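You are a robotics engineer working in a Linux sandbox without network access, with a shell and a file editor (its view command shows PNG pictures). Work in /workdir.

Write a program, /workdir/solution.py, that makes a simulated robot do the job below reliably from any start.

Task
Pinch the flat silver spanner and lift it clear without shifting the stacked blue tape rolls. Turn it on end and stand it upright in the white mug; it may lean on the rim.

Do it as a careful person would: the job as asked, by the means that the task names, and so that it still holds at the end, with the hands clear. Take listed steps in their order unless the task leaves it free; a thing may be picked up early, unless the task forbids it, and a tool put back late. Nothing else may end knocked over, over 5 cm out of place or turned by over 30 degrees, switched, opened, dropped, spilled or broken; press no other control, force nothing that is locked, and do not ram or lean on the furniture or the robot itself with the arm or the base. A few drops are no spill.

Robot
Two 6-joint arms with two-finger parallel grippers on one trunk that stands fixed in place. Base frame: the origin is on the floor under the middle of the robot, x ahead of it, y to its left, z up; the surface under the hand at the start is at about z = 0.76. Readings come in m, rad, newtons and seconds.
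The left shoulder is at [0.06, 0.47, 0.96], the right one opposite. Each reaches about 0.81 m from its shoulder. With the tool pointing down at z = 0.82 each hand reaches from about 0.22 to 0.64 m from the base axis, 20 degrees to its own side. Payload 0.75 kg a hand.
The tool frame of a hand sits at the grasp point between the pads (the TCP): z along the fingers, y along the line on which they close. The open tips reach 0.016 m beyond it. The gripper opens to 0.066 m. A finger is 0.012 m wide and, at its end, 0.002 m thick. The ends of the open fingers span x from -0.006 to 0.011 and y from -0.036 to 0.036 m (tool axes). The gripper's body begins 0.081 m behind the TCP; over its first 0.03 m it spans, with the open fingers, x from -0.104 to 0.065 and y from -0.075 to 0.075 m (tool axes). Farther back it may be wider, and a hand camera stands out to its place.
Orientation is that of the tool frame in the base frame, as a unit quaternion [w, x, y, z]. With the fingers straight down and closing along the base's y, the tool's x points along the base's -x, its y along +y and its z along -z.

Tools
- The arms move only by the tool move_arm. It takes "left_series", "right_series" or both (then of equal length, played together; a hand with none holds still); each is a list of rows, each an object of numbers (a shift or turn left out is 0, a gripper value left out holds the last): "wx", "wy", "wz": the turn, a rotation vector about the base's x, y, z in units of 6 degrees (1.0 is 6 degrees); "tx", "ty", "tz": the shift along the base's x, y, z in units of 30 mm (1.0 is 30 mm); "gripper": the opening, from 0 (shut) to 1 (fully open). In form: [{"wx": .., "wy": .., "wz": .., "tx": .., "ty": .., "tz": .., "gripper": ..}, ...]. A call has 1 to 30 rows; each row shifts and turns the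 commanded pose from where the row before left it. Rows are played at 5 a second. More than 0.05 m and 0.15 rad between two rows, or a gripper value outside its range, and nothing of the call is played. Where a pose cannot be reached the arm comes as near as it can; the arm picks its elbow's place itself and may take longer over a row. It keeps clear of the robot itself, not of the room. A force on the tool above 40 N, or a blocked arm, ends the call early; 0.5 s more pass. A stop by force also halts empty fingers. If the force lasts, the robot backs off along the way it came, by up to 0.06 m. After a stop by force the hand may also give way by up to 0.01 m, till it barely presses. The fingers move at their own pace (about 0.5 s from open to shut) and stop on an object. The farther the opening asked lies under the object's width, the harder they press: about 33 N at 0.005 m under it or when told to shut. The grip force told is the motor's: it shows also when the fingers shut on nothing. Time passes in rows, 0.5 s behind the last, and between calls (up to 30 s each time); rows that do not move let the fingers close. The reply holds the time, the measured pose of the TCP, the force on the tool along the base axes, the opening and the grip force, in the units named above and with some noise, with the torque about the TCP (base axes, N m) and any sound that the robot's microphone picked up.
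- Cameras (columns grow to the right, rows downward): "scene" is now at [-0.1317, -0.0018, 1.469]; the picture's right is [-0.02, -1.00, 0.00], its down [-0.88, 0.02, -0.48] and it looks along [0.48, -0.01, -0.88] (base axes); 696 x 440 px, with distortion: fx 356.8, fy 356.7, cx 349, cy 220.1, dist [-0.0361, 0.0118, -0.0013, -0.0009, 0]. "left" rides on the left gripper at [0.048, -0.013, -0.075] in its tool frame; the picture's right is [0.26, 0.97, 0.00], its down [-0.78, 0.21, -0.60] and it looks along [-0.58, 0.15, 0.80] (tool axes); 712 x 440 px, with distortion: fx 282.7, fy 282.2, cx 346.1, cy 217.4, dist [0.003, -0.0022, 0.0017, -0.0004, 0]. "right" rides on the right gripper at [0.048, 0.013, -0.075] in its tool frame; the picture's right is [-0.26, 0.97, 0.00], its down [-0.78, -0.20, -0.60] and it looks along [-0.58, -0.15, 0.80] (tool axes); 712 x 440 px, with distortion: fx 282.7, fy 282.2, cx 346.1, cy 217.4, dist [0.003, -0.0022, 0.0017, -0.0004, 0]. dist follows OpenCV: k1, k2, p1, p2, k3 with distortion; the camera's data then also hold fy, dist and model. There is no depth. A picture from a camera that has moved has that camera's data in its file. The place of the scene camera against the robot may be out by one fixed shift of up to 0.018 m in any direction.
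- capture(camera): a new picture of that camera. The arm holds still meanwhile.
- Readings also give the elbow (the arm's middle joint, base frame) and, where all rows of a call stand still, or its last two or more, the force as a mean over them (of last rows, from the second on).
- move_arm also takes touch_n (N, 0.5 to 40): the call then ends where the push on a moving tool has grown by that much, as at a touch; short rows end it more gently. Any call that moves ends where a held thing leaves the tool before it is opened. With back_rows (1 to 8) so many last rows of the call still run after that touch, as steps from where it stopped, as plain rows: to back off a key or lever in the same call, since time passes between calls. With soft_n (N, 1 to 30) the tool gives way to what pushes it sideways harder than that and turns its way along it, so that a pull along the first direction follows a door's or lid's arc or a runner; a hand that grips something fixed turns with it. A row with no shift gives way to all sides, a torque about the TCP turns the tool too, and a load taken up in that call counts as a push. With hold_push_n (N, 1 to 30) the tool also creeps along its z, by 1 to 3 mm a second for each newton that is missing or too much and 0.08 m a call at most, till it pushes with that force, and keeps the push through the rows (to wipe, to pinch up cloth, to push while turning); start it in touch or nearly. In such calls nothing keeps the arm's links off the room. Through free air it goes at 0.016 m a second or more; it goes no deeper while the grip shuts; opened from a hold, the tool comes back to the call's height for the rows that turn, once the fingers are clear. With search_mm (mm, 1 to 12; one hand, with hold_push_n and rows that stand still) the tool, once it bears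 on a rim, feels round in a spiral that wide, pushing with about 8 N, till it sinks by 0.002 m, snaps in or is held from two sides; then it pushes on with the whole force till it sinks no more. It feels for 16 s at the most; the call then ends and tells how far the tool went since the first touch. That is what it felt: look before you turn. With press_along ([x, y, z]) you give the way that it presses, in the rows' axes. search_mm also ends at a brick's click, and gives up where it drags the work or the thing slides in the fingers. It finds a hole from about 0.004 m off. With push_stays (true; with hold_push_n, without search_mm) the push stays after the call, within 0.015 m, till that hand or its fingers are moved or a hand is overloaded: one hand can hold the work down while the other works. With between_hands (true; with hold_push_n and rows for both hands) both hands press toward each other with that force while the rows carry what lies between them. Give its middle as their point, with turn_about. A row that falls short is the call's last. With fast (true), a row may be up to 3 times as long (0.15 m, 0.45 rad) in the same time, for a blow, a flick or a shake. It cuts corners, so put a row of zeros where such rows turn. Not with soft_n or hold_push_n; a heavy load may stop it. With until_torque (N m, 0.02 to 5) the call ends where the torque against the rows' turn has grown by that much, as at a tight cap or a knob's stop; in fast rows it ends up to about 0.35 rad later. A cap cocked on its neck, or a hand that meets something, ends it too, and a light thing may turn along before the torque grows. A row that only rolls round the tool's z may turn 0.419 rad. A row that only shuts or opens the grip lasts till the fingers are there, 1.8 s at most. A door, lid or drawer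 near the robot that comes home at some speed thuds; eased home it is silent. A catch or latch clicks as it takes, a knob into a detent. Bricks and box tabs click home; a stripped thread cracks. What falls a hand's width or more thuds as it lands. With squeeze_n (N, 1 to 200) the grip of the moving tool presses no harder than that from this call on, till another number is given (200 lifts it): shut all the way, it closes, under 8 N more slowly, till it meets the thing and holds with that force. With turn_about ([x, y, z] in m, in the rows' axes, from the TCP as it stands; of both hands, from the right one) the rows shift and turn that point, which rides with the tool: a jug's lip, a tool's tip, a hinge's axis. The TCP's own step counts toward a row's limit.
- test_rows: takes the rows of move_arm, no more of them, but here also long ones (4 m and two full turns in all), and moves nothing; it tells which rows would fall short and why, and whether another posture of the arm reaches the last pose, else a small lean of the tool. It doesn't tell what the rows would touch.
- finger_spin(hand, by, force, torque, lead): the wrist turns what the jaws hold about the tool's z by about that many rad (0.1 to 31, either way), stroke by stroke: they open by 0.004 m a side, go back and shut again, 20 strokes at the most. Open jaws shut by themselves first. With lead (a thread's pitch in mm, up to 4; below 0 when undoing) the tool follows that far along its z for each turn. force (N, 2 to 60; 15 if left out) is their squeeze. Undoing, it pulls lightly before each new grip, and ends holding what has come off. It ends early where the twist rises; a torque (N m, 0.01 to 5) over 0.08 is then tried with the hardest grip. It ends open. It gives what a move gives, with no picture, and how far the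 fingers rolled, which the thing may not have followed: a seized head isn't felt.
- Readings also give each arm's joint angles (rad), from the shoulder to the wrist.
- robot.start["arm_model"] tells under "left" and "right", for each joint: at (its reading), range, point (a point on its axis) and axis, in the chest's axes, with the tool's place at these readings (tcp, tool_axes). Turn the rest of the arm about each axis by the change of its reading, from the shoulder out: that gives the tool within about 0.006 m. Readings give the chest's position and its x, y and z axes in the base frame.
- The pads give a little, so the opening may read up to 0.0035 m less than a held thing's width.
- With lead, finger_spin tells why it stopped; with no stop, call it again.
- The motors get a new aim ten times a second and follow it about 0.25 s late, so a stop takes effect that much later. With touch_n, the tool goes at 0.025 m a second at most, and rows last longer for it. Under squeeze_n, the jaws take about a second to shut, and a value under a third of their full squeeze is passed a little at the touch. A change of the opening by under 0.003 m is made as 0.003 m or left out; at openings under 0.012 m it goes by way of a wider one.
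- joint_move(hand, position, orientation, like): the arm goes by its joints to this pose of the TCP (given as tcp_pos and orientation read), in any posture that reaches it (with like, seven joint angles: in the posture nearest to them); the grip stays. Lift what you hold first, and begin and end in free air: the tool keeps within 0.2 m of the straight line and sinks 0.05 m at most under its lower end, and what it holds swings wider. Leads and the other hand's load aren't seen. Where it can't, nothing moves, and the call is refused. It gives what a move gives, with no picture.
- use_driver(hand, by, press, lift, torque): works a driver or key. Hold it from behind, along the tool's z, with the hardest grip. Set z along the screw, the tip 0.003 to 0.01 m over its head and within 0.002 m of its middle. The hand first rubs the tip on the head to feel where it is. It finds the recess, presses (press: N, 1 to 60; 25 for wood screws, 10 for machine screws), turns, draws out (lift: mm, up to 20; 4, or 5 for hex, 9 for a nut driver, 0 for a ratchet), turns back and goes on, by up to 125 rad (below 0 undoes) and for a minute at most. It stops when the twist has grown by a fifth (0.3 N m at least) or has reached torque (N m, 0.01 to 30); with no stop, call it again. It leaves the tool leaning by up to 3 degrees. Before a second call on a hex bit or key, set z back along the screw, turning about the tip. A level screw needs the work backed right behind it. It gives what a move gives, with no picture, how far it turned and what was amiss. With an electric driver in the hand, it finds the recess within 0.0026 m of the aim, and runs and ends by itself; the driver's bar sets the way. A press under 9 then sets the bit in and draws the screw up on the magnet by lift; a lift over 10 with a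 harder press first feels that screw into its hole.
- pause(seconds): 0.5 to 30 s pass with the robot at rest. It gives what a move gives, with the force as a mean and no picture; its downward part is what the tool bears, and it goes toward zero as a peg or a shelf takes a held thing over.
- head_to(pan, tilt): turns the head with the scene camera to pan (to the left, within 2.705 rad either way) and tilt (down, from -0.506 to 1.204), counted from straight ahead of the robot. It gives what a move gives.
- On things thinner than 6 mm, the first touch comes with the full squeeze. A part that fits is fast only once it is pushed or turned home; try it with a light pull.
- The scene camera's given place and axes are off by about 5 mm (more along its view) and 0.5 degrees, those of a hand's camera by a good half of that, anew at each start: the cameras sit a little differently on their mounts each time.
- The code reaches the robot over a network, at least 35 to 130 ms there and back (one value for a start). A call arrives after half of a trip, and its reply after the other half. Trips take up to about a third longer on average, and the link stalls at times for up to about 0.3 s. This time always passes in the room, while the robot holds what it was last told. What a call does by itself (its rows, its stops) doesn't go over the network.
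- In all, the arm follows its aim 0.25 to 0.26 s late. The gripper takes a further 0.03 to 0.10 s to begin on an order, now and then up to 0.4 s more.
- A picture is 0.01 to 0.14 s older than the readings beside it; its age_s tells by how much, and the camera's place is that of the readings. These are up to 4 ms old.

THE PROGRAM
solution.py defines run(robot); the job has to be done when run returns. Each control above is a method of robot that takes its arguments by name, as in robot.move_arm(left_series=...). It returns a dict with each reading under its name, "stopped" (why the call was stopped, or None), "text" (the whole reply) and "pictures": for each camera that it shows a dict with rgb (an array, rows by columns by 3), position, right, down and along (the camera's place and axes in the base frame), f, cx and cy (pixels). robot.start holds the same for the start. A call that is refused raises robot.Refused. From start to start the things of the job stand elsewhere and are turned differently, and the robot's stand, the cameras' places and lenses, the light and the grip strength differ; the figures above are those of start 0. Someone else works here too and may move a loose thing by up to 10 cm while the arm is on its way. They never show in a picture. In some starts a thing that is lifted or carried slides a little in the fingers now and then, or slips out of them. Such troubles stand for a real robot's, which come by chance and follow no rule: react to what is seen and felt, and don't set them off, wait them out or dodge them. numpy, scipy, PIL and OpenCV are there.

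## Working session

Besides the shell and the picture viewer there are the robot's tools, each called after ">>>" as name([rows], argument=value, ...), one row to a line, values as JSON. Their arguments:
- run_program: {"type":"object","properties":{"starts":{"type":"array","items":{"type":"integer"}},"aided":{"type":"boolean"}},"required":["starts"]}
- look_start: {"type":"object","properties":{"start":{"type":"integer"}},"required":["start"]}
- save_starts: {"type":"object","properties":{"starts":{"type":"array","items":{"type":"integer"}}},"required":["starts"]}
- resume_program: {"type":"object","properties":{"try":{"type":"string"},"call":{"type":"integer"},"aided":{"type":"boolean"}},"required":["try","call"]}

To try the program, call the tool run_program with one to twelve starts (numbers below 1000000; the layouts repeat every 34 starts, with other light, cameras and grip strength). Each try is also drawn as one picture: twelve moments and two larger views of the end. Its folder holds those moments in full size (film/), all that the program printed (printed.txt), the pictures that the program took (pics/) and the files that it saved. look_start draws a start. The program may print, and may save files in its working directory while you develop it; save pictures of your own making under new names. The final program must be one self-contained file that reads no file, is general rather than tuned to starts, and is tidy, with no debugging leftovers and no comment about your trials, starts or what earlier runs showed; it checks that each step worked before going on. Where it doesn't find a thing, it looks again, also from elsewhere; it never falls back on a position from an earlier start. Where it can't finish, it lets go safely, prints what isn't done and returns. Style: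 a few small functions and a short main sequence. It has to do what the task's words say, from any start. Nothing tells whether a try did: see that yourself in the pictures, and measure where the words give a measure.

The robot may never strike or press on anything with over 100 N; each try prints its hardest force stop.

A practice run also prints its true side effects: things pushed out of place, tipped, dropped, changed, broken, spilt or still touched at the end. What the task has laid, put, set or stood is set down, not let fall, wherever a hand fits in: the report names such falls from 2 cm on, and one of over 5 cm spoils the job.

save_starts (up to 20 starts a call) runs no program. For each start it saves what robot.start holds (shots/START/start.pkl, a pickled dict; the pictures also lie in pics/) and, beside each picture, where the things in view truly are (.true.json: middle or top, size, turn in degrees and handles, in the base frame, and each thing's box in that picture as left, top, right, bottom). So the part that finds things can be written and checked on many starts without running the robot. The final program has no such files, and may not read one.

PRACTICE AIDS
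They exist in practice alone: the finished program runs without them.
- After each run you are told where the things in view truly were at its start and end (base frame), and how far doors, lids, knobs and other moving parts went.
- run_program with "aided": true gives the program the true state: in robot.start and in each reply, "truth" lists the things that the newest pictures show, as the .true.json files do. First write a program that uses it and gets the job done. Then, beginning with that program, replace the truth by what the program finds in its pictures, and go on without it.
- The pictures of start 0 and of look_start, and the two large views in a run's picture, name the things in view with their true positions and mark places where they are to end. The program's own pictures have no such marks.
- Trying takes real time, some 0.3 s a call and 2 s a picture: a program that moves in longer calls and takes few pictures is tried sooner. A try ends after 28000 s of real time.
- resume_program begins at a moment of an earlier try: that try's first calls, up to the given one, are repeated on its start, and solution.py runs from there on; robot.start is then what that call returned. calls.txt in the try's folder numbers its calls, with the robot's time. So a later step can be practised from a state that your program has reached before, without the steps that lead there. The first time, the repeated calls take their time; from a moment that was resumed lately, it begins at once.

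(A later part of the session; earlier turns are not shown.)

View /workdir/m0.png

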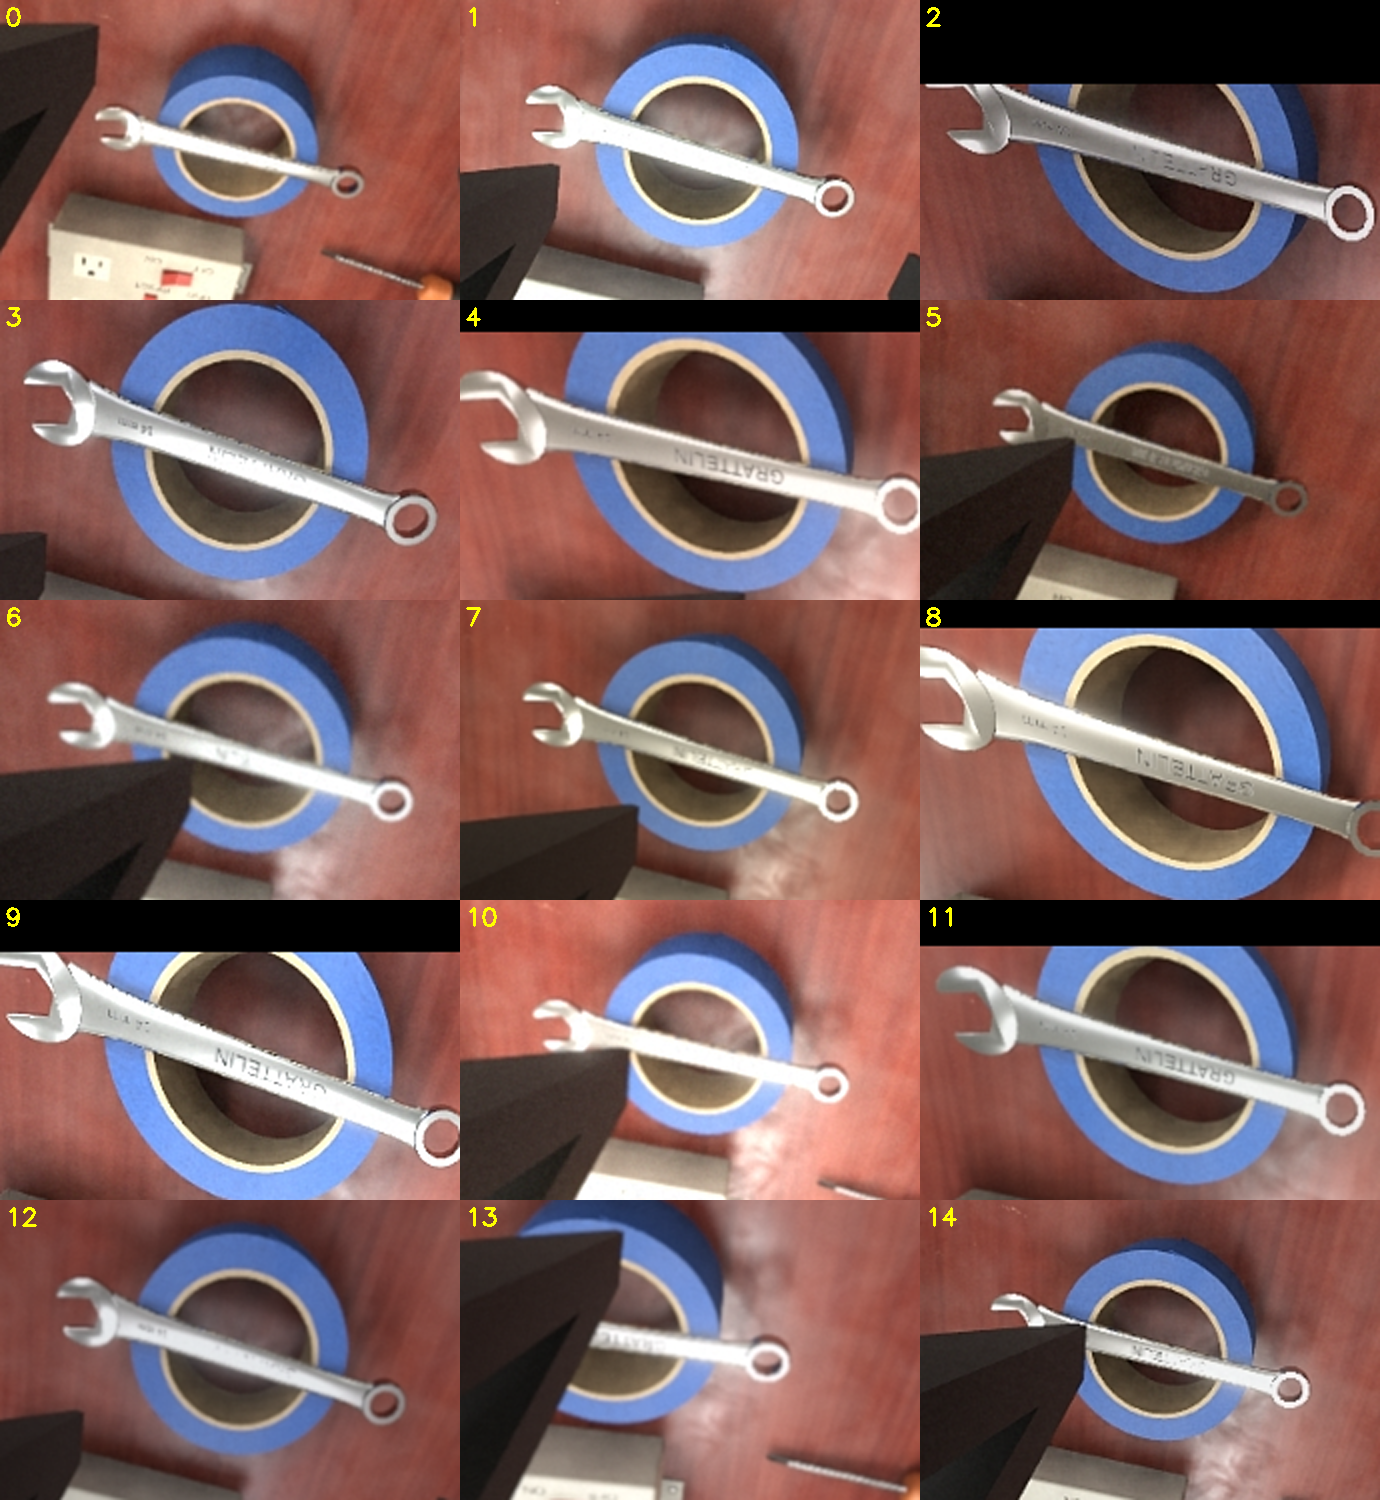

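```bash
cd /workdir; cat > camerr.py <<'E'
import pickle,numpy as np,cv2,json
from scipy.optimize import least_squares
from scipy.spatial.transform import Rotation as Rot
np.set_printoptions(precision=1,suppress=True,linewidth=200)
def proj(p,R,c,X):
    K=np.array([[p['f'],0,p['cx']],[0,p['fy'],p['cy']],[0,0,1]])
    Y=(np.atleast_2d(X)-c)@R
    return cv2.projectPoints(Y,np.zeros(3),np.zeros(3),K,np.array(p['dist'],float))[0][:,0]
a=np.linspace(0,2*np.pi,72)
def truepose(p,T):
    R=np.c_[p['right'],p['down'],p['along']];c=np.array(p['position'])
    H,W=p['rgb'].shape[:2]
    items=[]
    for t in T:
        if 'box' not in t or 'centre' not in t: continue
        b=t['box']
        if t['name']=='masking tape':
            X=np.vstack([np.c_[t['centre'][0]+.056*np.cos(a),t['centre'][1]+.056*np.sin(a),z+0*a] for z in t['foot_top_z']])
            items.append(('b',X,b))
        elif any(k in t['name'] for k in('outlet','button','switch','nut','washer')) and b[0]>0 and b[1]>0 and b[2]<W-1 and b[3]<H-1:
            items.append(('p',np.array(t['centre']),b))
    def res(v):
        R2=Rot.from_rotvec(v[:3]).as_matrix()@R;c2=c+v[3:]
        r=[]
        for k,X,b in items:
            u=proj(p,R2,c2,X)
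            if k=='p': r+=list(u[0]-[(b[0]+b[2])/2,(b[1]+b[3])/2])
            else:
                m=np.r_[u.min(0),u.max(0)]
                r+=[m[i]-b[i] for i in range(4) if 0<b[i]<(W-1,H-1)[i%2]]
        return np.r_[r,v[3:]*50]
    s=least_squares(res,np.zeros(6),loss='soft_l1')
    return s.x,len(items),np.median(abs(s.fun))
if __name__=='__main__':
  for s in range(0,20):
    d=pickle.load(open(f'shots/{s}/start.pkl','rb'))
    o=f'{s:2d}'
    for cam in['scene','left','right']:
        p=d['pictures'][cam];T=json.load(open(f'shots/{s}/pics/000_{cam}.true.json'))['things']
        v,n,e=truepose(p,T)
        o+=f' | {cam} {np.degrees(v[:3])} {v[3:]*1000} n{n} e{e:.1f}'
    print(o)
E
python3 camerr.py
```

```text
 0 | scene [ 0.8  1.7 -0.3] [20.8  5.5  6.2] n5 e0.3 | left [ 5.4 -2.5  1.8] [  5.6 -41.4  -1.3] n7 e0.3 | right [ 1.5 -2.7 -3. ] [-13.4 -16.1 -12.9] n4 e0.7
 1 | scene [ 0.2  0.4 -0.4] [12.1 -6.5 -5.1] n8 e0.4 | left [2.4 5.6 1.5] [ 14.7 -14.   18.2] n8 e0.6 | right [-5.3 -4.5 -3.8] [-11.9   9.  -23.9] n4 e0.6
 2 | scene [ 1.1  0.7 -0.6] [  5.  -19.   -2.4] n7 e0.3 | left [-1.5 -1.6 -0.4] [-4.1  5.   7.2] n6 e0.3 | right [ 1.2 -4.4  0.6] [-9.4 -6.6 -8.1] n2 e0.5
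 3 | scene [ 2.1  0.3 -0.5] [ 13.5 -19.5  -1.2] n7 e0.3 | left [-2.3  1.5  1.3] [  4.6 -12.6   7.7] n10 e0.6 | right [ 3.9 -9.8 13.7] [ -4.2 -83.3  -6.8] n2 e0.5
 4 | scene [ 1.4  0.8 -0.5] [ 26.9 -10.7 -12.6] n7 e0.5 | left [ 1.5 -1.7 -2.8] [-2.2  3.9 -0.5] n7 e0.3 | right [ 1.9 -4.   2. ] [ 13.  -21.2 -11.7] n4 e0.7
 5 | scene [ 0.   0.  -0.9] [ 4.6 -6.8  0.8] n8 e0.3 | left [-2.9  6.8  1.9] [ 7.2 -3.6 18.9] n7 e0.4 | right [ 4.1 -0.6  4.9] [  0.9 -37.1  -6.2] n4 e0.4
 6 | scene [ 1.4  0.7 -0.1] [15.6 -8.9 -4.7] n5 e0.4 | left [1.  1.5 2.2] [2.6 0.4 5.7] n8 e0.2 | right [-12.7   7.2  11.5] [ 87.3  11.7 145.9] n3 e0.7
 7 | scene [ 1.8  1.1 -0.7] [  1.7 -16.8   9.9] n8 e0.4 | left [-1.8  1.8  1.7] [-0.9  2.4  6.1] n8 e0.3 | right [ 1.1  0.6 -0.4] [ -8.6 -10.2  -7. ] n2 e0.4
 8 | scene [-0.3  1.   0.2] [-2.5 -5.9 -3.7] n9 e0.2 | left [ 0.3 -1.1  1.8] [-1.9  1.3 -0.8] n6 e0.4 | right [ 0.5 -2.   3.2] [ -4.7  -3.6 -11.5] n3 e0.6
 9 | scene [ 1.2  1.1 -0.5] [  9.  -11.2  -0.5] n7 e0.3 | left [0.3 0.9 3.7] [ 7.9 -4.6  4.2] n8 e0.3 | right [ 5.6 -1.7  2.3] [ -5.3 -24.9 -27.3] n2 e1.2
10 | scene [-0.1  0.4  0.1] [20.4 15.4 -2.2] n7 e0.3 | left [ 2.  -0.4 -1.8] [  7.  -15.5   2.9] n7 e0.8 | right [4.  8.5 6.5] [ 59.6 -46.4  15.3] n5 e0.7
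11 | scene [0.2 0.  0.6] [ 3.4 -2.7  1.3] n9 e0.2 | left [ 0.9 -0.9 -0.2] [ 2.5  1.2 -1. ] n6 e0.3 | right [-0.1  5.3  1.9] [ 24.  -18.7   8.7] n4 e0.8
12 | scene [ 1.4  0.7 -0.1] [ 12.9 -19.5  -0.4] n7 e0.4 | left [0.6 2.6 1.5] [  5.4 -12.3   9.6] n10 e0.6 | right [ 2.4 -1.  -4. ] [ -7.9 -13.7 -15.3] n2 e0.8
13 | scene [ 0.5  1.1 -0.4] [14.2 -4.5  2. ] n6 e0.2 | left [ 3.6  4.4 -4.5] [ 20.6 -12.9  29.8] n8 e1.9 | right [0.4 0.7 1.5] [ 1.4 -1.6  6. ] n7 e1.3
14 | scene [ 0.8  1.4 -0.1] [22.  -5.8 -1.9] n6 e0.3 | left [-0.6  6.3 -0.8] [13.2 -5.2 15.8] n8 e0.8 | right [-1.4 -7.8 -2.9] [-31.5   9.6 -38.4] n4 e1.1
15 | scene [ 1.7  1.6 -0.5] [ 15.2 -15.7  -1.7] n6 e0.3 | left [-0.4  2.5  4.5] [7.9 1.  6.6] n8 e0.3 | right [3.5 1.4 0.6] [ 0.1 -0.2 -1.9] n2 e0.0
16 | scene [-0.   0.5 -0.6] [12.7  4.2  3.8] n6 e0.3 | left [ 4.2 -0.3 -0.7] [  9.9 -25.3   3.1] n7 e0.6 | right [11.6  9.9  7.5] [  80.7 -114.9   -4.2] n6 e4.9
17 | scene [1.1 1.3 0.3] [10.7 -9.  -5.3] n7 e0.3 | left [-4.5  1.9  0.6] [ 1.7 14.9  4.7] n6 e0.4 | right [7.8 3.8 0.9] [ 30.8 -47.3  -7.4] n4 e2.0
18 | scene [ 2.2  1.4 -0.2] [  7.  -27.6  -3.6] n7 e0.4 | left [-3.2  8.8 -1.6] [22.4 11.  41.9] n9 e1.3 | right [-0.2 -5.7  8.7] [ -5.1 -38.9  -9.8] n2 e0.7
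19 | scene [ 0.9  0.3 -0.3] [ 14.4 -16.5  -6.6] n7 e0.4 | left [0.2 1.7 1.3] [  4.  -11.2   9.9] n8 e0.8 | right [ 3.5 -1.3  1.3] [-12.9 -12.9  -2.3] n3 e0.6
```

```bash
cd /workdir; mkdir -p dev; cat > dev/lib0.py <<'E'
import numpy as np, pickle
from scipy.spatial.transform import Rotation as Rot
np.set_printoptions(precision=4,suppress=True,linewidth=200)
def quatR(q): return Rot.from_quat([q[1],q[2],q[3],q[0]]).as_matrix()
def Rquat(R):
    q=Rot.from_matrix(R).as_quat(); return [float(q[3]),float(q[0]),float(q[1]),float(q[2])]
def unit(v): v=np.array(v,float); return v/np.linalg.norm(v)
def frame(z,x):
    z=unit(z); x=unit(np.array(x,float)-z*np.dot(x,z)); return np.c_[x,np.cross(z,x),z]
class Bot:
    def __init__(s,robot):
        s.r=robot; s.last=robot.start; s.log=[]
    def pose(s,h): return np.array(s.last[h+'_tcp_pos']),quatR(s.last[h+'_orientation'])
    def keep(s,r,tag=''):
        s.last={**s.last,**r}; s.log.append((tag,r)); return r
    def show(s,h,tag=''):
        l=s.last
        print(tag,h,l['time'],l[h+'_tcp_pos'],'J',l[h+'_joint angles'],'F',l[h+'_wrist_force'],'w',l[h+'_grip_width'],l[h+'_grasp_force'],l['stopped'],list(l.get('pictures',{})))
    def rel(s,h,d=(0,0,0),w=(0,0,0),g=None,step=0.03,wstep=0.12,still=0,**kw):
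        d=np.array(d,float);w=np.array(w,float)
        n=int(max(1,np.ceil(np.linalg.norm(d)/step),np.ceil(np.linalg.norm(w)/wstep)))
        row=dict(zip(['tx','ty','tz','wx','wy','wz'],map(float,np.r_[d/n/0.03,w/n/np.radians(6)])))
        if g is not None: row['gripper']=g
        rows=[row]*n+[{'tx':0.0}]*still
        for i in range(0,len(rows),30):
            r=s.keep(s.r.move_arm(**{h+'_series':rows[i:i+30]},**kw))
            if r['stopped']: print('STOP',r['stopped']); break
        return r
    def to(s,h,p,R=None,**kw):
        p0,R0=s.pose(h)
        w=np.zeros(3) if R is None else Rot.from_matrix(R@R0.T).as_rotvec()
        return s.rel(h,np.array(p)-p0,w,**kw)
    def cap(s,c,tag=''):
        r=s.r.capture(camera=c); s.keep(r,tag); return r
    def truth(s,name):
        return [t for t in s.last.get('truth',[]) if name in t['name']]
    def save(s): pickle.dump(s.log,open('log.pkl','wb'))
E
cat dev/lib0.py > solution.py; cat >> solution.py <<'E'
def run(robot):
    b=Bot(robot)
    print(type(robot.start['truth']))
    r=b.keep(robot.head_to(pan=0.0,tilt=0.95)); print(r['text'], list(r), list(r['pictures']))
    r=b.cap('scene'); print(r['text'], list(r))
    sp=np.array(b.truth('spanner')[0]['centre']); print(sp)
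    b.show('left','start')
    b.rel('left',(0,0,0)); b.show('left','zero')
    b.rel('left',(0,0,0)); b.show('left','zero')
    R=frame((0,0,-1),(0,-1,0))
    b.to('left',sp+[0,0,0.12],R); b.show('left','above'); print(b.last['text']); print(b.pose('left')[1])
    for i in range(2): b.rel('left',(0,0,0)); b.show('left','zero')
    b.cap('left','above')
    for d in [(0.002,0,0)]*4+[(-0.002,0,0)]*4+[(0,0,-0.002)]*3+[(0,0,0.002)]*3:
        b.rel('left',d); b.show('left',str(d)); b.cap('left','small')
    b.to('left',sp+[0,0,0.06],R,g=0.6); b.show('left','low'); b.cap('left','low')
    b.to('left',sp+[0,0,0.035],R,g=0.6); b.show('left','low'); b.cap('left','low2')
    b.cap('scene')
    b.save()
E
```

```text
(no output)
```

>>> run_program(starts=[1], aided=true)

```text
start 1: the program ran to its end; ended at 21 s after 41 calls; force stops 0; side effects: none; picture: runs/003_start1/film.png
truly, at the start (base frame, m): 14 mm spanner middle [0.38, 0.12, 0.812], turned -90.0 degrees; mug top [0.4, -0.1, 0.767], turned -90.0 degrees; mug middle [0.4, -0.118, 0.807], turned -90.0 degrees; masking tape middle [0.38, 0.12, 0.797], turned -90.0 degrees; masking tape middle [0.38, 0.12, 0.772], turned -90.0 degrees; test box switch middle [0.509, 0.1, 0.812], turned to -12.0 degrees (shut -12.0, open 12.0); front test outlet middle [0.517, 0.033, 0.801], slid to -0.0 (shut 0.0, open 0.0); black test button middle [0.54, 0.122, 0.812], slid to -0.0 (shut 0.0, open 0.002); red reset button middle [0.54, 0.083, 0.812], slid to -0.0 (shut 0.0, open 0.002); power strip cord middle [0.568, -0.18, 0.772]; twist tie middle [0.578, -0.187, 0.776]; rear test outlet middle [0.571, 0.033, 0.801], slid to -0.0 (shut 0.0, open 0.0); cross screwdriver middle [0.5, 0.32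, 0.775], turned -96.0 degrees; power strip switch middle [0.584, -0.332, 0.8], turned to -12.0 degrees (shut -12.0, open 12.0); steel washer middle [0.58, 0.22, 0.761], turned -33.0 degrees; number 4 strip outlet middle [0.56, -0.368, 0.789], slid to -0.0 (shut 0.0, open 0.0)
truly, at the end (base frame, m): 14 mm spanner middle [0.38, 0.12, 0.812], turned -90.0 degrees; mug top [0.4, -0.1, 0.767], turned -90.0 degrees; masking tape middle [0.38, 0.12, 0.797], turned -90.0 degrees; masking tape middle [0.38, 0.12, 0.772], turned -90.0 degrees; test box switch middle [0.509, 0.1, 0.812], turned to -12.0 degrees (shut -12.0, open 12.0); front test outlet middle [0.517, 0.033, 0.801], slid to -0.0 (shut 0.0, open 0.0); mug middle [0.4, -0.118, 0.807], turned -90.0 degrees; rear test outlet middle [0.571, 0.033, 0.801], slid to -0.0 (shut 0.0, open 0.0); steel washer middle [0.58, 0.22, 0.761], turned -33.0 degrees; cross screwdriver middle [0.5, 0.32, 0.775], turned -96.0 degrees; power strip cord middle [0.568, -0.18, 0.772]; twist tie middle [0.578, -0.187, 0.776]; steel washer middle [0.635, 0.32, 0.761], turned -81.0 degrees; power strip switch middle [0.584, -0.332, 0.8], turned to -12.0 degrees (shut -12.0, open 12.0); marker pen middle [0.58, 0.45, 0.769], turned -10.0 degrees; number 4 strip outlet middle [0.56, -0.368, 0.789], slid to -0.0 (shut 0.0, open 0.0)
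truly, parts that move: test box switch turns from -12 (shut) to 12 (open) degrees: -12 at the start, -12 to -12 on the way, -12 at the end; front test outlet slides from 0 (shut) to 0 (open) mm: -0 at the start, -0 to -0 on the way, -0 at the end; black test button slides from 0 (shut) to 2 (open) mm: -0 at the start, -0 to -0 on the way, -0 at the end; red reset button slides from 0 (shut) to 2 (open) mm: -0 at the start, -0 to -0 on the way, -0 at the end; rear test outlet slides from 0 (shut) to 0 (open) mm: -0 at the start, -0 to -0 on the way, -0 at the end; power strip switch turns from -12 (shut) to 12 (open) degrees: -12 at the start, -12 to -12 on the way, -12 at the end; number 4 strip outlet slides from 0 (shut) to 0 (open) mm: -0 at the start, -0 to -0 on the way, -0 at the end
072  0.024 ]
 [-0.024  -0.007  -0.9997]]
zero left 6.9 [0.3772, 0.1206, 0.9364] J [0.843, 0.445, 0.0, 1.358, -0.021, 1.351, 2.412] F [-3.4, 2.8, 3.6] w 0.066 0.1 None []
zero left 7.7 [0.3772, 0.1207, 0.9363] J [0.843, 0.445, 0.0, 1.358, -0.021, 1.351, 2.412] F [-2.6, 3.6, 2.9] w 0.066 0.1 None []
(0.002, 0, 0) left 8.5 [0.3785, 0.1211, 0.9346] J [0.84, 0.449, 0.0, 1.358, -0.021, 1.351, 2.412] F [-13.5, 12.9, -2.7] w 0.066 0.1 None []
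(0.002, 0, 0) left 9.3 [0.3807, 0.121, 0.9346] J [0.836, 0.454, 0.0, 1.349, -0.021, 1.354, 2.41] F [-11.9, 11.9, -2.0] w 0.066 0.0 None []
(0.002, 0, 0) left 10.2 [0.3831, 0.121, 0.9341] J [0.833, 0.461, 0.0, 1.34, -0.021, 1.356, 2.407] F [-13.3, 13.5, -3.0] w 0.066 0.0 None []
(0.002, 0, 0) left 11.0 [0.3852, 0.1213, 0.9344] J [0.829, 0.464, 0.0, 1.333, -0.021, 1.36, 2.403] F [-13.2, 13.5, -3.3] w 0.066 0.1 None []
(-0.002, 0, 0) left 11.8 [0.3854, 0.1213, 0.9339] J [0.829, 0.466, 0.0, 1.332, -0.021, 1.36, 2.403] F [-4.7, 5.5, 0.3] w 0.066 0.1 None []
(-0.002, 0, 0) left 12.6 [0.3849, 0.1215, 0.9328] J [0.829, 0.466, 0.0, 1.335, -0.021, 1.358, 2.403] F [5.5, -5.6, 4.6] w 0.066 0.0 None []
(-0.002, 0, 0) left 13.5 [0.3827, 0.1208, 0.9313] J [0.833, 0.466, 0.0, 1.34, -0.021, 1.356, 2.409] F [6.8, -6.4, 4.2] w 0.066 0.0 None []
(-0.002, 0, 0) left 14.3 [0.3806, 0.1208, 0.9299] J [0.838, 0.466, 0.0, 1.346, -0.021, 1.356, 2.412] F [8.0, -7.6, 2.6] w 0.066 0.1 None []
(0, 0, -0.002) left 15.1 [0.3803, 0.121, 0.9284] J [0.838, 0.466, 0.0, 1.351, -0.021, 1.351, 2.412] F [8.4, -9.2, 3.5] w 0.066 0.1 None []
(0, 0, -0.002) left 15.9 [0.3802, 0.1208, 0.9277] J [0.838, 0.466, 0.0, 1.353, -0.021, 1.347, 2.412] F [8.3, -7.2, 3.7] w 0.066 0.0 None []
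(0, 0, -0.002) left 16.8 [0.3804, 0.1206, 0.9266] J [0.838, 0.466, 0.0, 1.358, -0.021, 1.34, 2.412] F [7.5, -6.7, 3.1] w 0.066 0.1 None []
(0, 0, 0.002) left 17.6 [0.38, 0.1209, 0.926] J [0.838, 0.466, 0.0, 1.36, -0.021, 1.339, 2.412] F [5.8, -5.8, 1.8] w 0.066 0.2 None []
(0, 0, 0.002) left 18.4 [0.3795, 0.1216, 0.9258] J [0.838, 0.466, 0.0, 1.36, -0.021, 1.344, 2.412] F [-4.7, 6.8, -3.8] w 0.066 0.1 None []
(0, 0, 0.002) left 19.2 [0.379, 0.122, 0.926] J [0.838, 0.466, 0.0, 1.36, -0.021, 1.347, 2.412] F [-2.3, 2.7, -3.3] w 0.066 0.1 None []
low left 20.3 [0.3793, 0.1187, 0.8849] J [0.836, 0.483, 0.0, 1.475, -0.007, 1.159, 2.412] F [1.0, -2.4, 4.8] w 0.04 0.1 None []
low left 21.3 [0.3799, 0.1199, 0.8463] J [0.829, 0.548, 0.0, 1.504, 0.002, 1.084, 2.402] F [1.3, -2.1, 6.6] w 0.04 0.2 None []
```

```bash
cd /workdir; ls runs/003_start1 runs/003_start1/pics | head -40; head -c 3500 runs/003_start1/printed.txt
```

```text
runs/003_start1:
calls.txt
film
film.png
log.pkl
pics
printed.txt
solution.py

runs/003_start1/pics:
000_left.json
000_left.png
000_right.json
000_right.png
000_scene.json
000_scene.png
002_scene.json
002_scene.png
009_left.json
009_left.png
011_left.json
011_left.png
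013_left.json
013_left.png
015_left.json
015_left.png
017_left.json
017_left.png
019_left.json
019_left.png
022_left.json
022_left.png
024_left.json
024_left.png
026_left.json
026_left.png
028_left.json
028_left.png
030_left.json
030_left.png
<class 'list'>
time: 1.2
left_tcp_pos: [0.3327, 0.1221, 1.0404]
left_orientation: [-0.005, 0.001, 1.0, 0.005]
left_wrist_force: [-3.5, 4.9, -4.2]
left_wrist_torque: [-0.21, -0.2, 0.0]
left_grip_width: 0.066
left_grasp_force: 0.2
left_joint angles: [0.906, 0.298, 0.0, 1.237, 0.002, 1.621, 0.904]
left_elbow: [0.1491, 0.3559, 1.2288]
right_tcp_pos: [0.338, -0.1036, 0.9995]
right_orientation: [-0.004, -0.001, 1.0, -0.005]
right_wrist_force: [0.8, 1.3, 1.7]
right_wrist_torque: [-0.16, 0.01, -0.02]
right_grip_width: 0.066
right_grasp_force: 0.1
right_joint angles: [0.92, 0.367, 0.0, 1.267, 0.002, 1.52, 0.918]
right_elbow: [0.159, -0.34, 1.2192]
chest position: [-0.0001, 0.0, 0.9599]
chest axes: [[1.0, 0.0, 0.0], [0.0, 1.0, 0.0], [0.0, 0.0, 1.0]]
head pan, tilt: [0.0, 0.949] ['stopped', 'text', 'time', 'left_tcp_pos', 'left_orientation', 'left_wrist_force', 'left_wrist_torque', 'left_grip_width', 'left_grasp_force', 'left_joint angles', 'left_elbow', 'right_tcp_pos', 'right_orientation', 'right_wrist_force', 'right_wrist_torque', 'right_grip_width', 'right_grasp_force', 'right_joint angles', 'right_elbow', 'chest position', 'chest axes', 'head pan, tilt', 'truth', 'pictures'] []
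taken ['stopped', 'text', 'taken', 'truth', 'pictures']
[0.38  0.12  0.812]
start left 1.2 [0.3327, 0.1221, 1.0404] J [0.906, 0.298, 0.0, 1.237, 0.002, 1.621, 0.904] F [-3.5, 4.9, -4.2] w 0.066 0.2 None ['scene']
zero left 2.0 [0.3327, 0.1221, 1.0405] J [0.906, 0.298, 0.0, 1.236, 0.002, 1.621, 0.904] F [-3.6, 4.0, -3.1] w 0.066 0.1 None []
zero left 2.8 [0.3327, 0.1221, 1.0406] J [0.906, 0.298, 0.0, 1.236, 0.002, 1.621, 0.904] F [-3.6, 3.9, -3.8] w 0.066 0.0 None []
above left 6.2 [0.3772, 0.1203, 0.9374] J [0.843, 0.443, 0.0, 1.358, -0.021, 1.351, 2.41] F [-2.1, 1.2, 3.7] w 0.066 0.1 None []
time: 6.2
left_tcp_pos: [0.3772, 0.1203, 0.9374]
left_orientation: [0.011, -0.705, 0.71, 0.006]
left_wrist_force: [-2.1, 1.2, 3.7]
left_wrist_torque: [0.2, 0.21, -0.03]
left_grip_width: 0.066
left_grasp_force: 0.1
left_joint angles: [0.843, 0.443, 0.0, 1.358, -0.021, 1.351, 2.41]
left_elbow: [0.181, 0.334, 1.2061]
right_tcp_pos: [0.338, -0.1038, 0.9994]
right_orientation: [-0.005, -0.001, 1.0, -0.005]
right_wrist_force: [0.8, 1.7, 1.5]
right_wrist_torque: [-0.16, 0.0, -0.06]
right_grip_width: 0.066
right_grasp_force: 0.1
right_joint angles: [0.92, 0.367, 0.0, 1.269, 0.002, 1.52, 0.918]
right_elbow: [0.159, -0.34, 1.2192]
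left joints allow a turn about the tool's z of: [5.411, -0.524]
chest position: [-0.0001, 0.0, 0.9599]
chest axes: [[1.0, 0.0, 0.0], [0.0, 1.0, 0.0], [0.0, 0.0, 1.0]]
head pan, tilt: [0.0, 0.949]
[[-0.007  -1.      0.0072]
 [-0.9997  0.0072  0.024 ]
 [-0.024  -0.007  -0.9997]]
zero left 6.9 [0.3772, 0.1206, 0.9364] J [0.843, 0.445, 0.0, 1.358, -0.021, 1.351, 2.412] F [-3.4, 2.8, 3.6] w 0.066 0.1 None []
zero left 7.7 [0.3772, 0.1207, 0.9363] J [0.843, 0.445, 0.0, 1.358, -0.021, 1.351, 2.412] F [-2.6, 3.6, 2.9] w 0.066 0.1 None []
(0.002, 0, 0) left 8.5 [0.3785, 0.1211, 0.9346] J [0.84, 0.449, 0.0, 1.358, -0.021, 1.351, 2.412] F [-13.5, 12.9, -2.7] w 0.066 0.1 None []
(0.002, 0, 0) left 9.3 [0.3807, 0.121, 0.9346] J [0.836, 0.454, 0.0, 1.349, -0.021, 1.354, 2.41] F [-11.9, 11.9, -2.0] w 0.066 0.0 None []
(0.002, 0, 0) left 10.2 [0.3831, 0.121, 0.9341] J [0.833, 0.461, 0.0, 1.34, -0.021, 1.356, 2.407] F [-13.3, 13.5, -3.0] w 0.066 0.0 None []
(0.002, 0, 0) left 11.0 [0.3852, 0.1213, 0.9344] J [0.829, 0.464, 0.0, 1.333, -0.021, 1.36, 2.403] F [-13.2, 13.5, -3.3] w 0.
```

View /workdir/runs/003_start1/film.png

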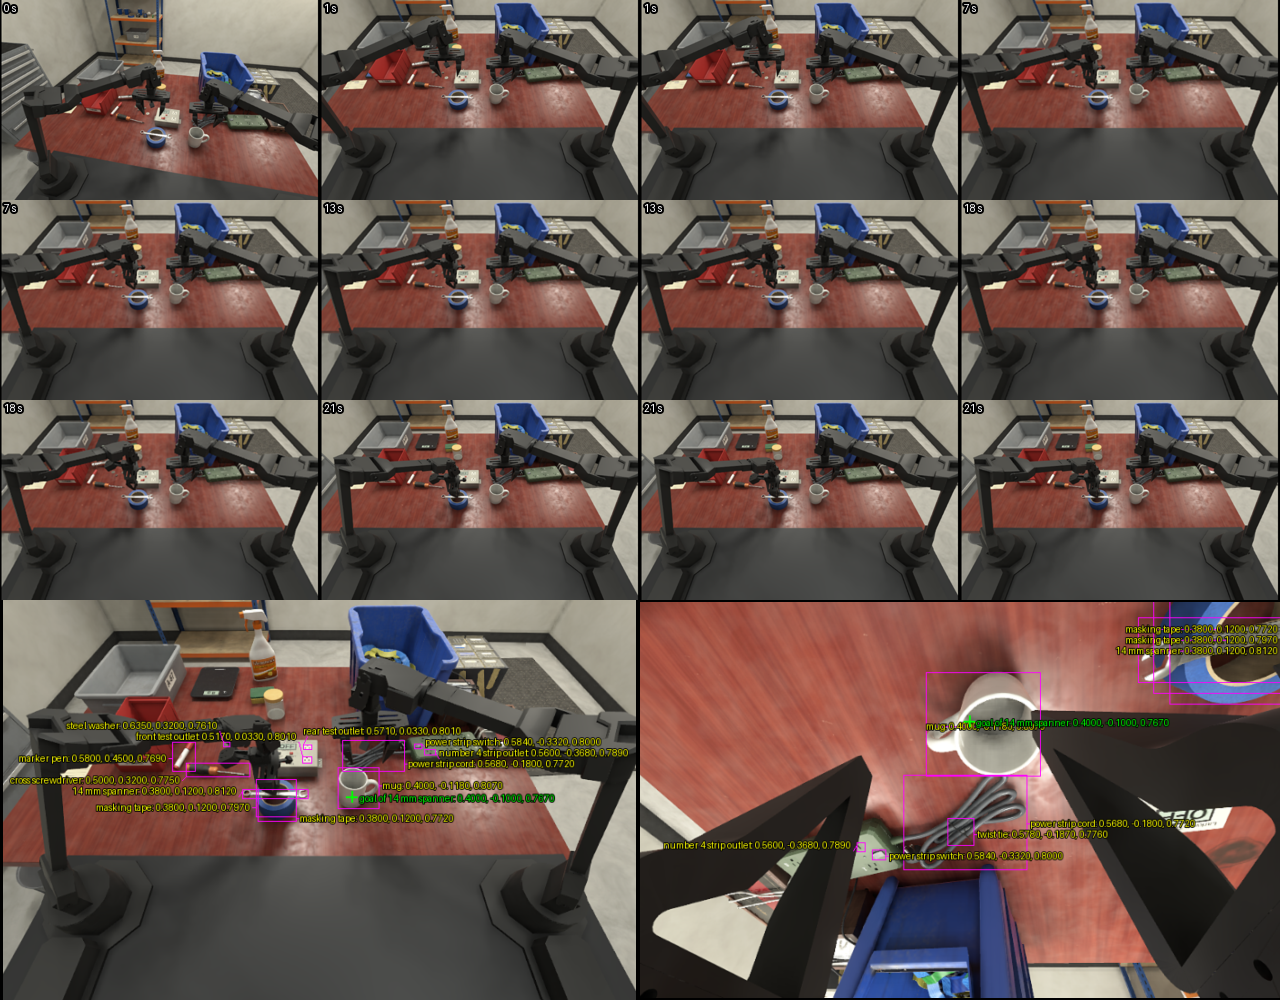

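```bash
cd /workdir; ls runs/003_start1/pics | tail -12; cat > dev/mont.py <<'E'
import sys,cv2,numpy as np
out=sys.argv[1]; cols=int(sys.argv[2]); sc=float(sys.argv[3]); fs=sys.argv[4:]
ims=[]
for f in fs:
    im=cv2.imread(f); im=cv2.resize(im,(int(712*sc),int(440*sc)),interpolation=cv2.INTER_AREA if sc<1 else cv2.INTER_CUBIC)
    cv2.putText(im,f.replace('runs/','').replace('pics/','').replace('.png',''),(4,14),0,0.45,(0,255,255),1); ims.append(im)
while len(ims)%cols: ims.append(np.zeros_like(ims[0]))
cv2.imwrite(out,np.vstack([np.hstack(ims[i:i+cols]) for i in range(0,len(ims),cols)]))
E
P=runs/003_start1/pics; python3 dev/mont.py m0.png 2 1 $P/009_left.png $(ls $P/*left.png | tail -2) $(ls $P/*scene.png | tail -1)
```

```text
034_left.json
034_left.png
037_left.json
037_left.png
039_left.json
039_left.png
041_left.json
041_left.png
043_left.json
043_left.png
044_scene.json
044_scene.png
```

View /workdir/m0.png

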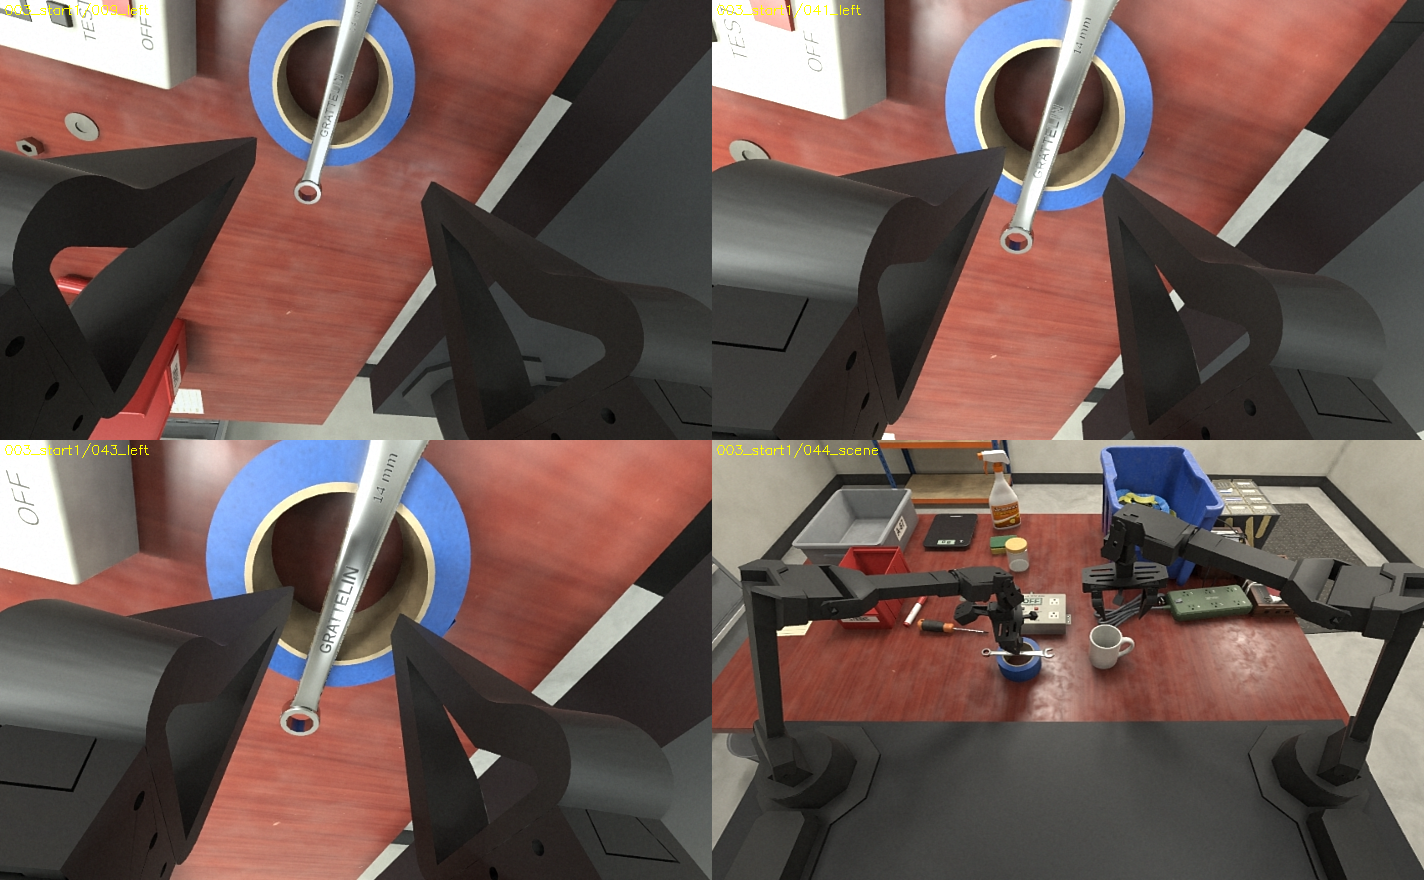

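```bash
cd /workdir; cat > dev/vis0.py <<'E'
import cv2, numpy as np
from scipy.spatial.transform import Rotation as Rot
from scipy.ndimage import map_coordinates
from scipy.optimize import least_squares
class View:
    def __init__(s,p):
        s.p=p; s.rgb=p['rgb'].astype(np.float32)
        s.c=np.array(p['position'],float); R=np.c_[p['right'],p['down'],p['along']]
        s.R=Rot.from_matrix(R).as_matrix()
    def project(s,X):
        p=s.p; Y=(X-s.c)@s.R
        z=np.maximum(Y[...,2],1e-3); x=Y[...,0]/z; y=Y[...,1]/z
        k1,k2,p1,p2,k3=p['dist']; r=np.minimum(x*x+y*y,3.0); g=1+r*(k1+r*(k2+r*k3))
        return np.stack([p['cx']+p['f']*(x*g+2*p1*x*y+p2*(r+2*x*x)),p['cy']+p['fy']*(y*g+p1*(r+2*y*y)+2*p2*x*y)],-1)
    def top(s,img,c,half,z,res,R=np.eye(3)):
        a=np.arange(-half,half+res/2,res)
        X=np.array([c[0],c[1],z])+a[None,:,None]*R[:,0]+a[:,None,None]*R[:,1]
        u=s.project(X).astype(np.float32)
        return cv2.remap(img,u[...,0],u[...,1],cv2.INTER_LINEAR)
def blueness(rgb):
    return (rgb[...,2]-rgb[...,0])/(rgb.sum(-1)/3+20)
def circle(r,z,n,sign):
    a=np.linspace(0,2*np.pi,n,endpoint=False); N=np.c_[np.cos(a),np.sin(a),0*a]
    return N*r+[0,0,z],N*sign
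def fit(v,img,P,N,t,R,reach=(12,6,3,2),st=0.03,sr=0.1,scale=1):
    t0,R0=t.copy(),R.copy(); x=np.zeros(6)
    img=cv2.GaussianBlur(img,(0,0),0.8)
    def place(x,Q): return Q@(Rot.from_rotvec(x[3:]).as_matrix()@R0).T+t0+x[:3]
    for k in reach:
        u=v.project(place(x,P)); n=v.project(place(x,P+1e-4*N))-u; n/=np.linalg.norm(n,axis=1)[:,None]
        o=np.arange(-k-1,k+1.01,0.25); S=u[:,None]+o[None,:,None]*n[:,None]
        val=map_coordinates(img,[S[...,1],S[...,0]],order=1,cval=np.nan)
        g=np.nan_to_num(val[:,:-8]-val[:,8:]); i=g.argmax(1); w=g.max(1); d=o[4:-4][i]
        ok=w>0.4*np.percentile(w,70); e=u+d[:,None]*n
        f=lambda x:np.r_[((v.project(place(x,P[ok]))-e[ok])*n[ok]).sum(1),x[:3]/st,x[3:]/sr]
        s=least_squares(f,x,loss='cauchy',f_scale=max(1,k/4),x_scale=[.01]*3+[.1]*3); x=s.x
    r=s.fun[:-6]
    return t0+x[:3],Rot.from_rotvec(x[3:]).as_matrix()@R0,(abs(r)<1).sum()/len(P),np.median(abs(r))
E
cat > dev/t1.py <<'E'
import sys; sys.path.insert(0,'dev')
from vis0 import *; import pickle
np.set_printoptions(precision=4,suppress=True,linewidth=200)
log=pickle.load(open('runs/003_start1/log.pkl','rb'))
for tag,r in log:
    if 'left' not in r['pictures']: continue
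    v=View(r['pictures']['left']); b=blueness(v.rgb)
    out=[]
    for ri in ([0.0405,0.041,0.0415] if tag!='small' else [0.041]):
        A=circle(0.056,0,90,1);B=circle(ri,0,90,-1)
        t,R,q,e=fit(v,b,np.r_[A[0],B[0]],np.r_[A[1],B[1]],np.array([.38,.12,.81]),np.eye(3),reach=(20,10,5,3,2))
        print(tag,ri,t,np.degrees(Rot.from_matrix(R).as_rotvec()),round(q,2),round(e,2))
# rectified top view from start pictures
ims=[]
for s in [3,12,7,1]:
    d=pickle.load(open(f'shots/{s}/start.pkl','rb')); v=View(d['pictures']['left']); b=blueness(v.rgb)
    import json
    c=[t['centre'] for t in json.load(open(f'shots/{s}/pics/000_left.true.json'))['things'] if 'spanner' in t['name']][0]
    A=circle(0.056,0,90,1);B=circle(0.041,0,90,-1)
    t,R,q,e=fit(v,b,np.r_[A[0],B[0]],np.r_[A[1],B[1]],np.array([c[0],c[1],.81]),np.eye(3),reach=(20,10,5,3,2))
    print(s,t-c,np.degrees(Rot.from_matrix(R).as_rotvec()),q,e)
    Rz=R@Rot.from_rotvec([0,0,np.pi/2]).as_matrix()
    im=v.top(v.rgb,t,0.1,t[2]+0.004,0.00015,Rz)[500:833]
    for k in range(-100,101,10):
        x=int(666.7+k/0.15); cv2.line(im,(x,0),(x,10),(255,255,0),1); cv2.putText(im,str(k),(x-10,22),0,0.4,(255,255,0),1)
    for k in range(-20,21,5):
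        y=int(166.7+k/0.15); cv2.line(im,(0,y),(10,y),(255,255,0),1)
    ims.append(im[...,::-1])
cv2.imwrite('m0.png',np.vstack(ims))
E
python3 dev/t1.py
```

```text
above 0.0405 [0.3888 0.1224 0.8059] [ 0.9031 -2.8135 -1.8788] 0.84 0.45
above 0.041 [0.3887 0.1228 0.8053] [ 0.2116 -3.0266 -0.935 ] 0.83 0.14
above 0.0415 [0.3886 0.1232 0.8047] [-0.6034 -3.6681 -0.3531] 0.84 0.38
small 0.041 [0.3885 0.1231 0.8051] [ 0.1928 -3.0085 -1.5184] 0.84 0.16
small 0.041 [0.3886 0.1234 0.8047] [ 0.538  -2.9542 -1.3567] 0.83 0.13
small 0.041 [0.3886 0.1232 0.8045] [ 0.7184 -2.6689 -0.0257] 0.84 0.14
small 0.041 [0.3883 0.1232 0.8044] [ 0.7026 -2.8796 -0.481 ] 0.84 0.13
small 0.041 [0.3886 0.1232 0.8047] [ 0.6597 -2.7928 -1.3664] 0.84 0.15
small 0.041 [0.3884 0.1231 0.8045] [ 0.7378 -2.7374 -1.237 ] 0.84 0.14
small 0.041 [0.3882 0.1231 0.8047] [ 0.3545 -2.9344 -1.0189] 0.83 0.15
small 0.041 [0.3882 0.123  0.8047] [ 0.5951 -2.9647 -1.8659] 0.84 0.14
small 0.041 [0.3881 0.1231 0.8047] [ 0.7345 -3.0298 -1.5423] 0.84 0.11
small 0.041 [0.388  0.1229 0.8048] [ 0.5161 -2.964  -1.4199] 0.84 0.11
small 0.041 [0.3881 0.1227 0.8047] [ 0.8542 -3.0403 -0.7737] 0.83 0.12
small 0.041 [0.3879 0.1228 0.8046] [ 0.6353 -3.0445 -1.5672] 0.83 0.14
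small 0.041 [0.3879 0.1227 0.8051] [ 0.437  -3.1248 -1.5734] 0.83 0.12
small 0.041 [0.3881 0.1229 0.8052] [ 0.3679 -2.9878 -1.6018] 0.82 0.13
low 0.0405 [0.3853 0.1214 0.8045] [ 2.0047 -2.6477 -4.1431] 0.7 0.55
low 0.041 [0.3853 0.1218 0.8043] [ 0.9274 -3.27   -1.2227] 0.76 0.16
low 0.0415 [0.3853 0.1222 0.8039] [ 0.1718 -3.5815  2.432 ] 0.73 0.44
low2 0.0405 [0.3826 0.1207 0.8036] [  1.781  -1.404 -14.058] 0.51 0.58
low2 0.041 [0.3827 0.1212 0.8034] [ 1.1743 -2.7979 -5.4051] 0.65 0.19
low2 0.0415 [0.3827 0.1216 0.8034] [ 0.3778 -3.7312  0.1177] 0.66 0.49
3 [ 0.0026  0.0213 -0.0011] [ 4.4992  1.851  11.3908] 0.8722222222222222 0.17447739095151604
12 [0.0071 0.0057 0.0032] [ 0.5548  0.585  54.4303] 0.7944444444444444 0.22915070382998026
7 [-0.0387  0.0277  0.1436] [-20.6697  19.3873  60.3236] 0.20555555555555555 1.2718211049743988
1 [ 0.0135 -0.0028  0.0027] [-2.4794 -0.5204 62.0713] 0.7777777777777778 0.21804234651337762[ WARN:0@2.023] global loadsave.cpp:1063 imwrite_ Unsupported depth image for selected encoder is fallbacked to CV_8U.
```

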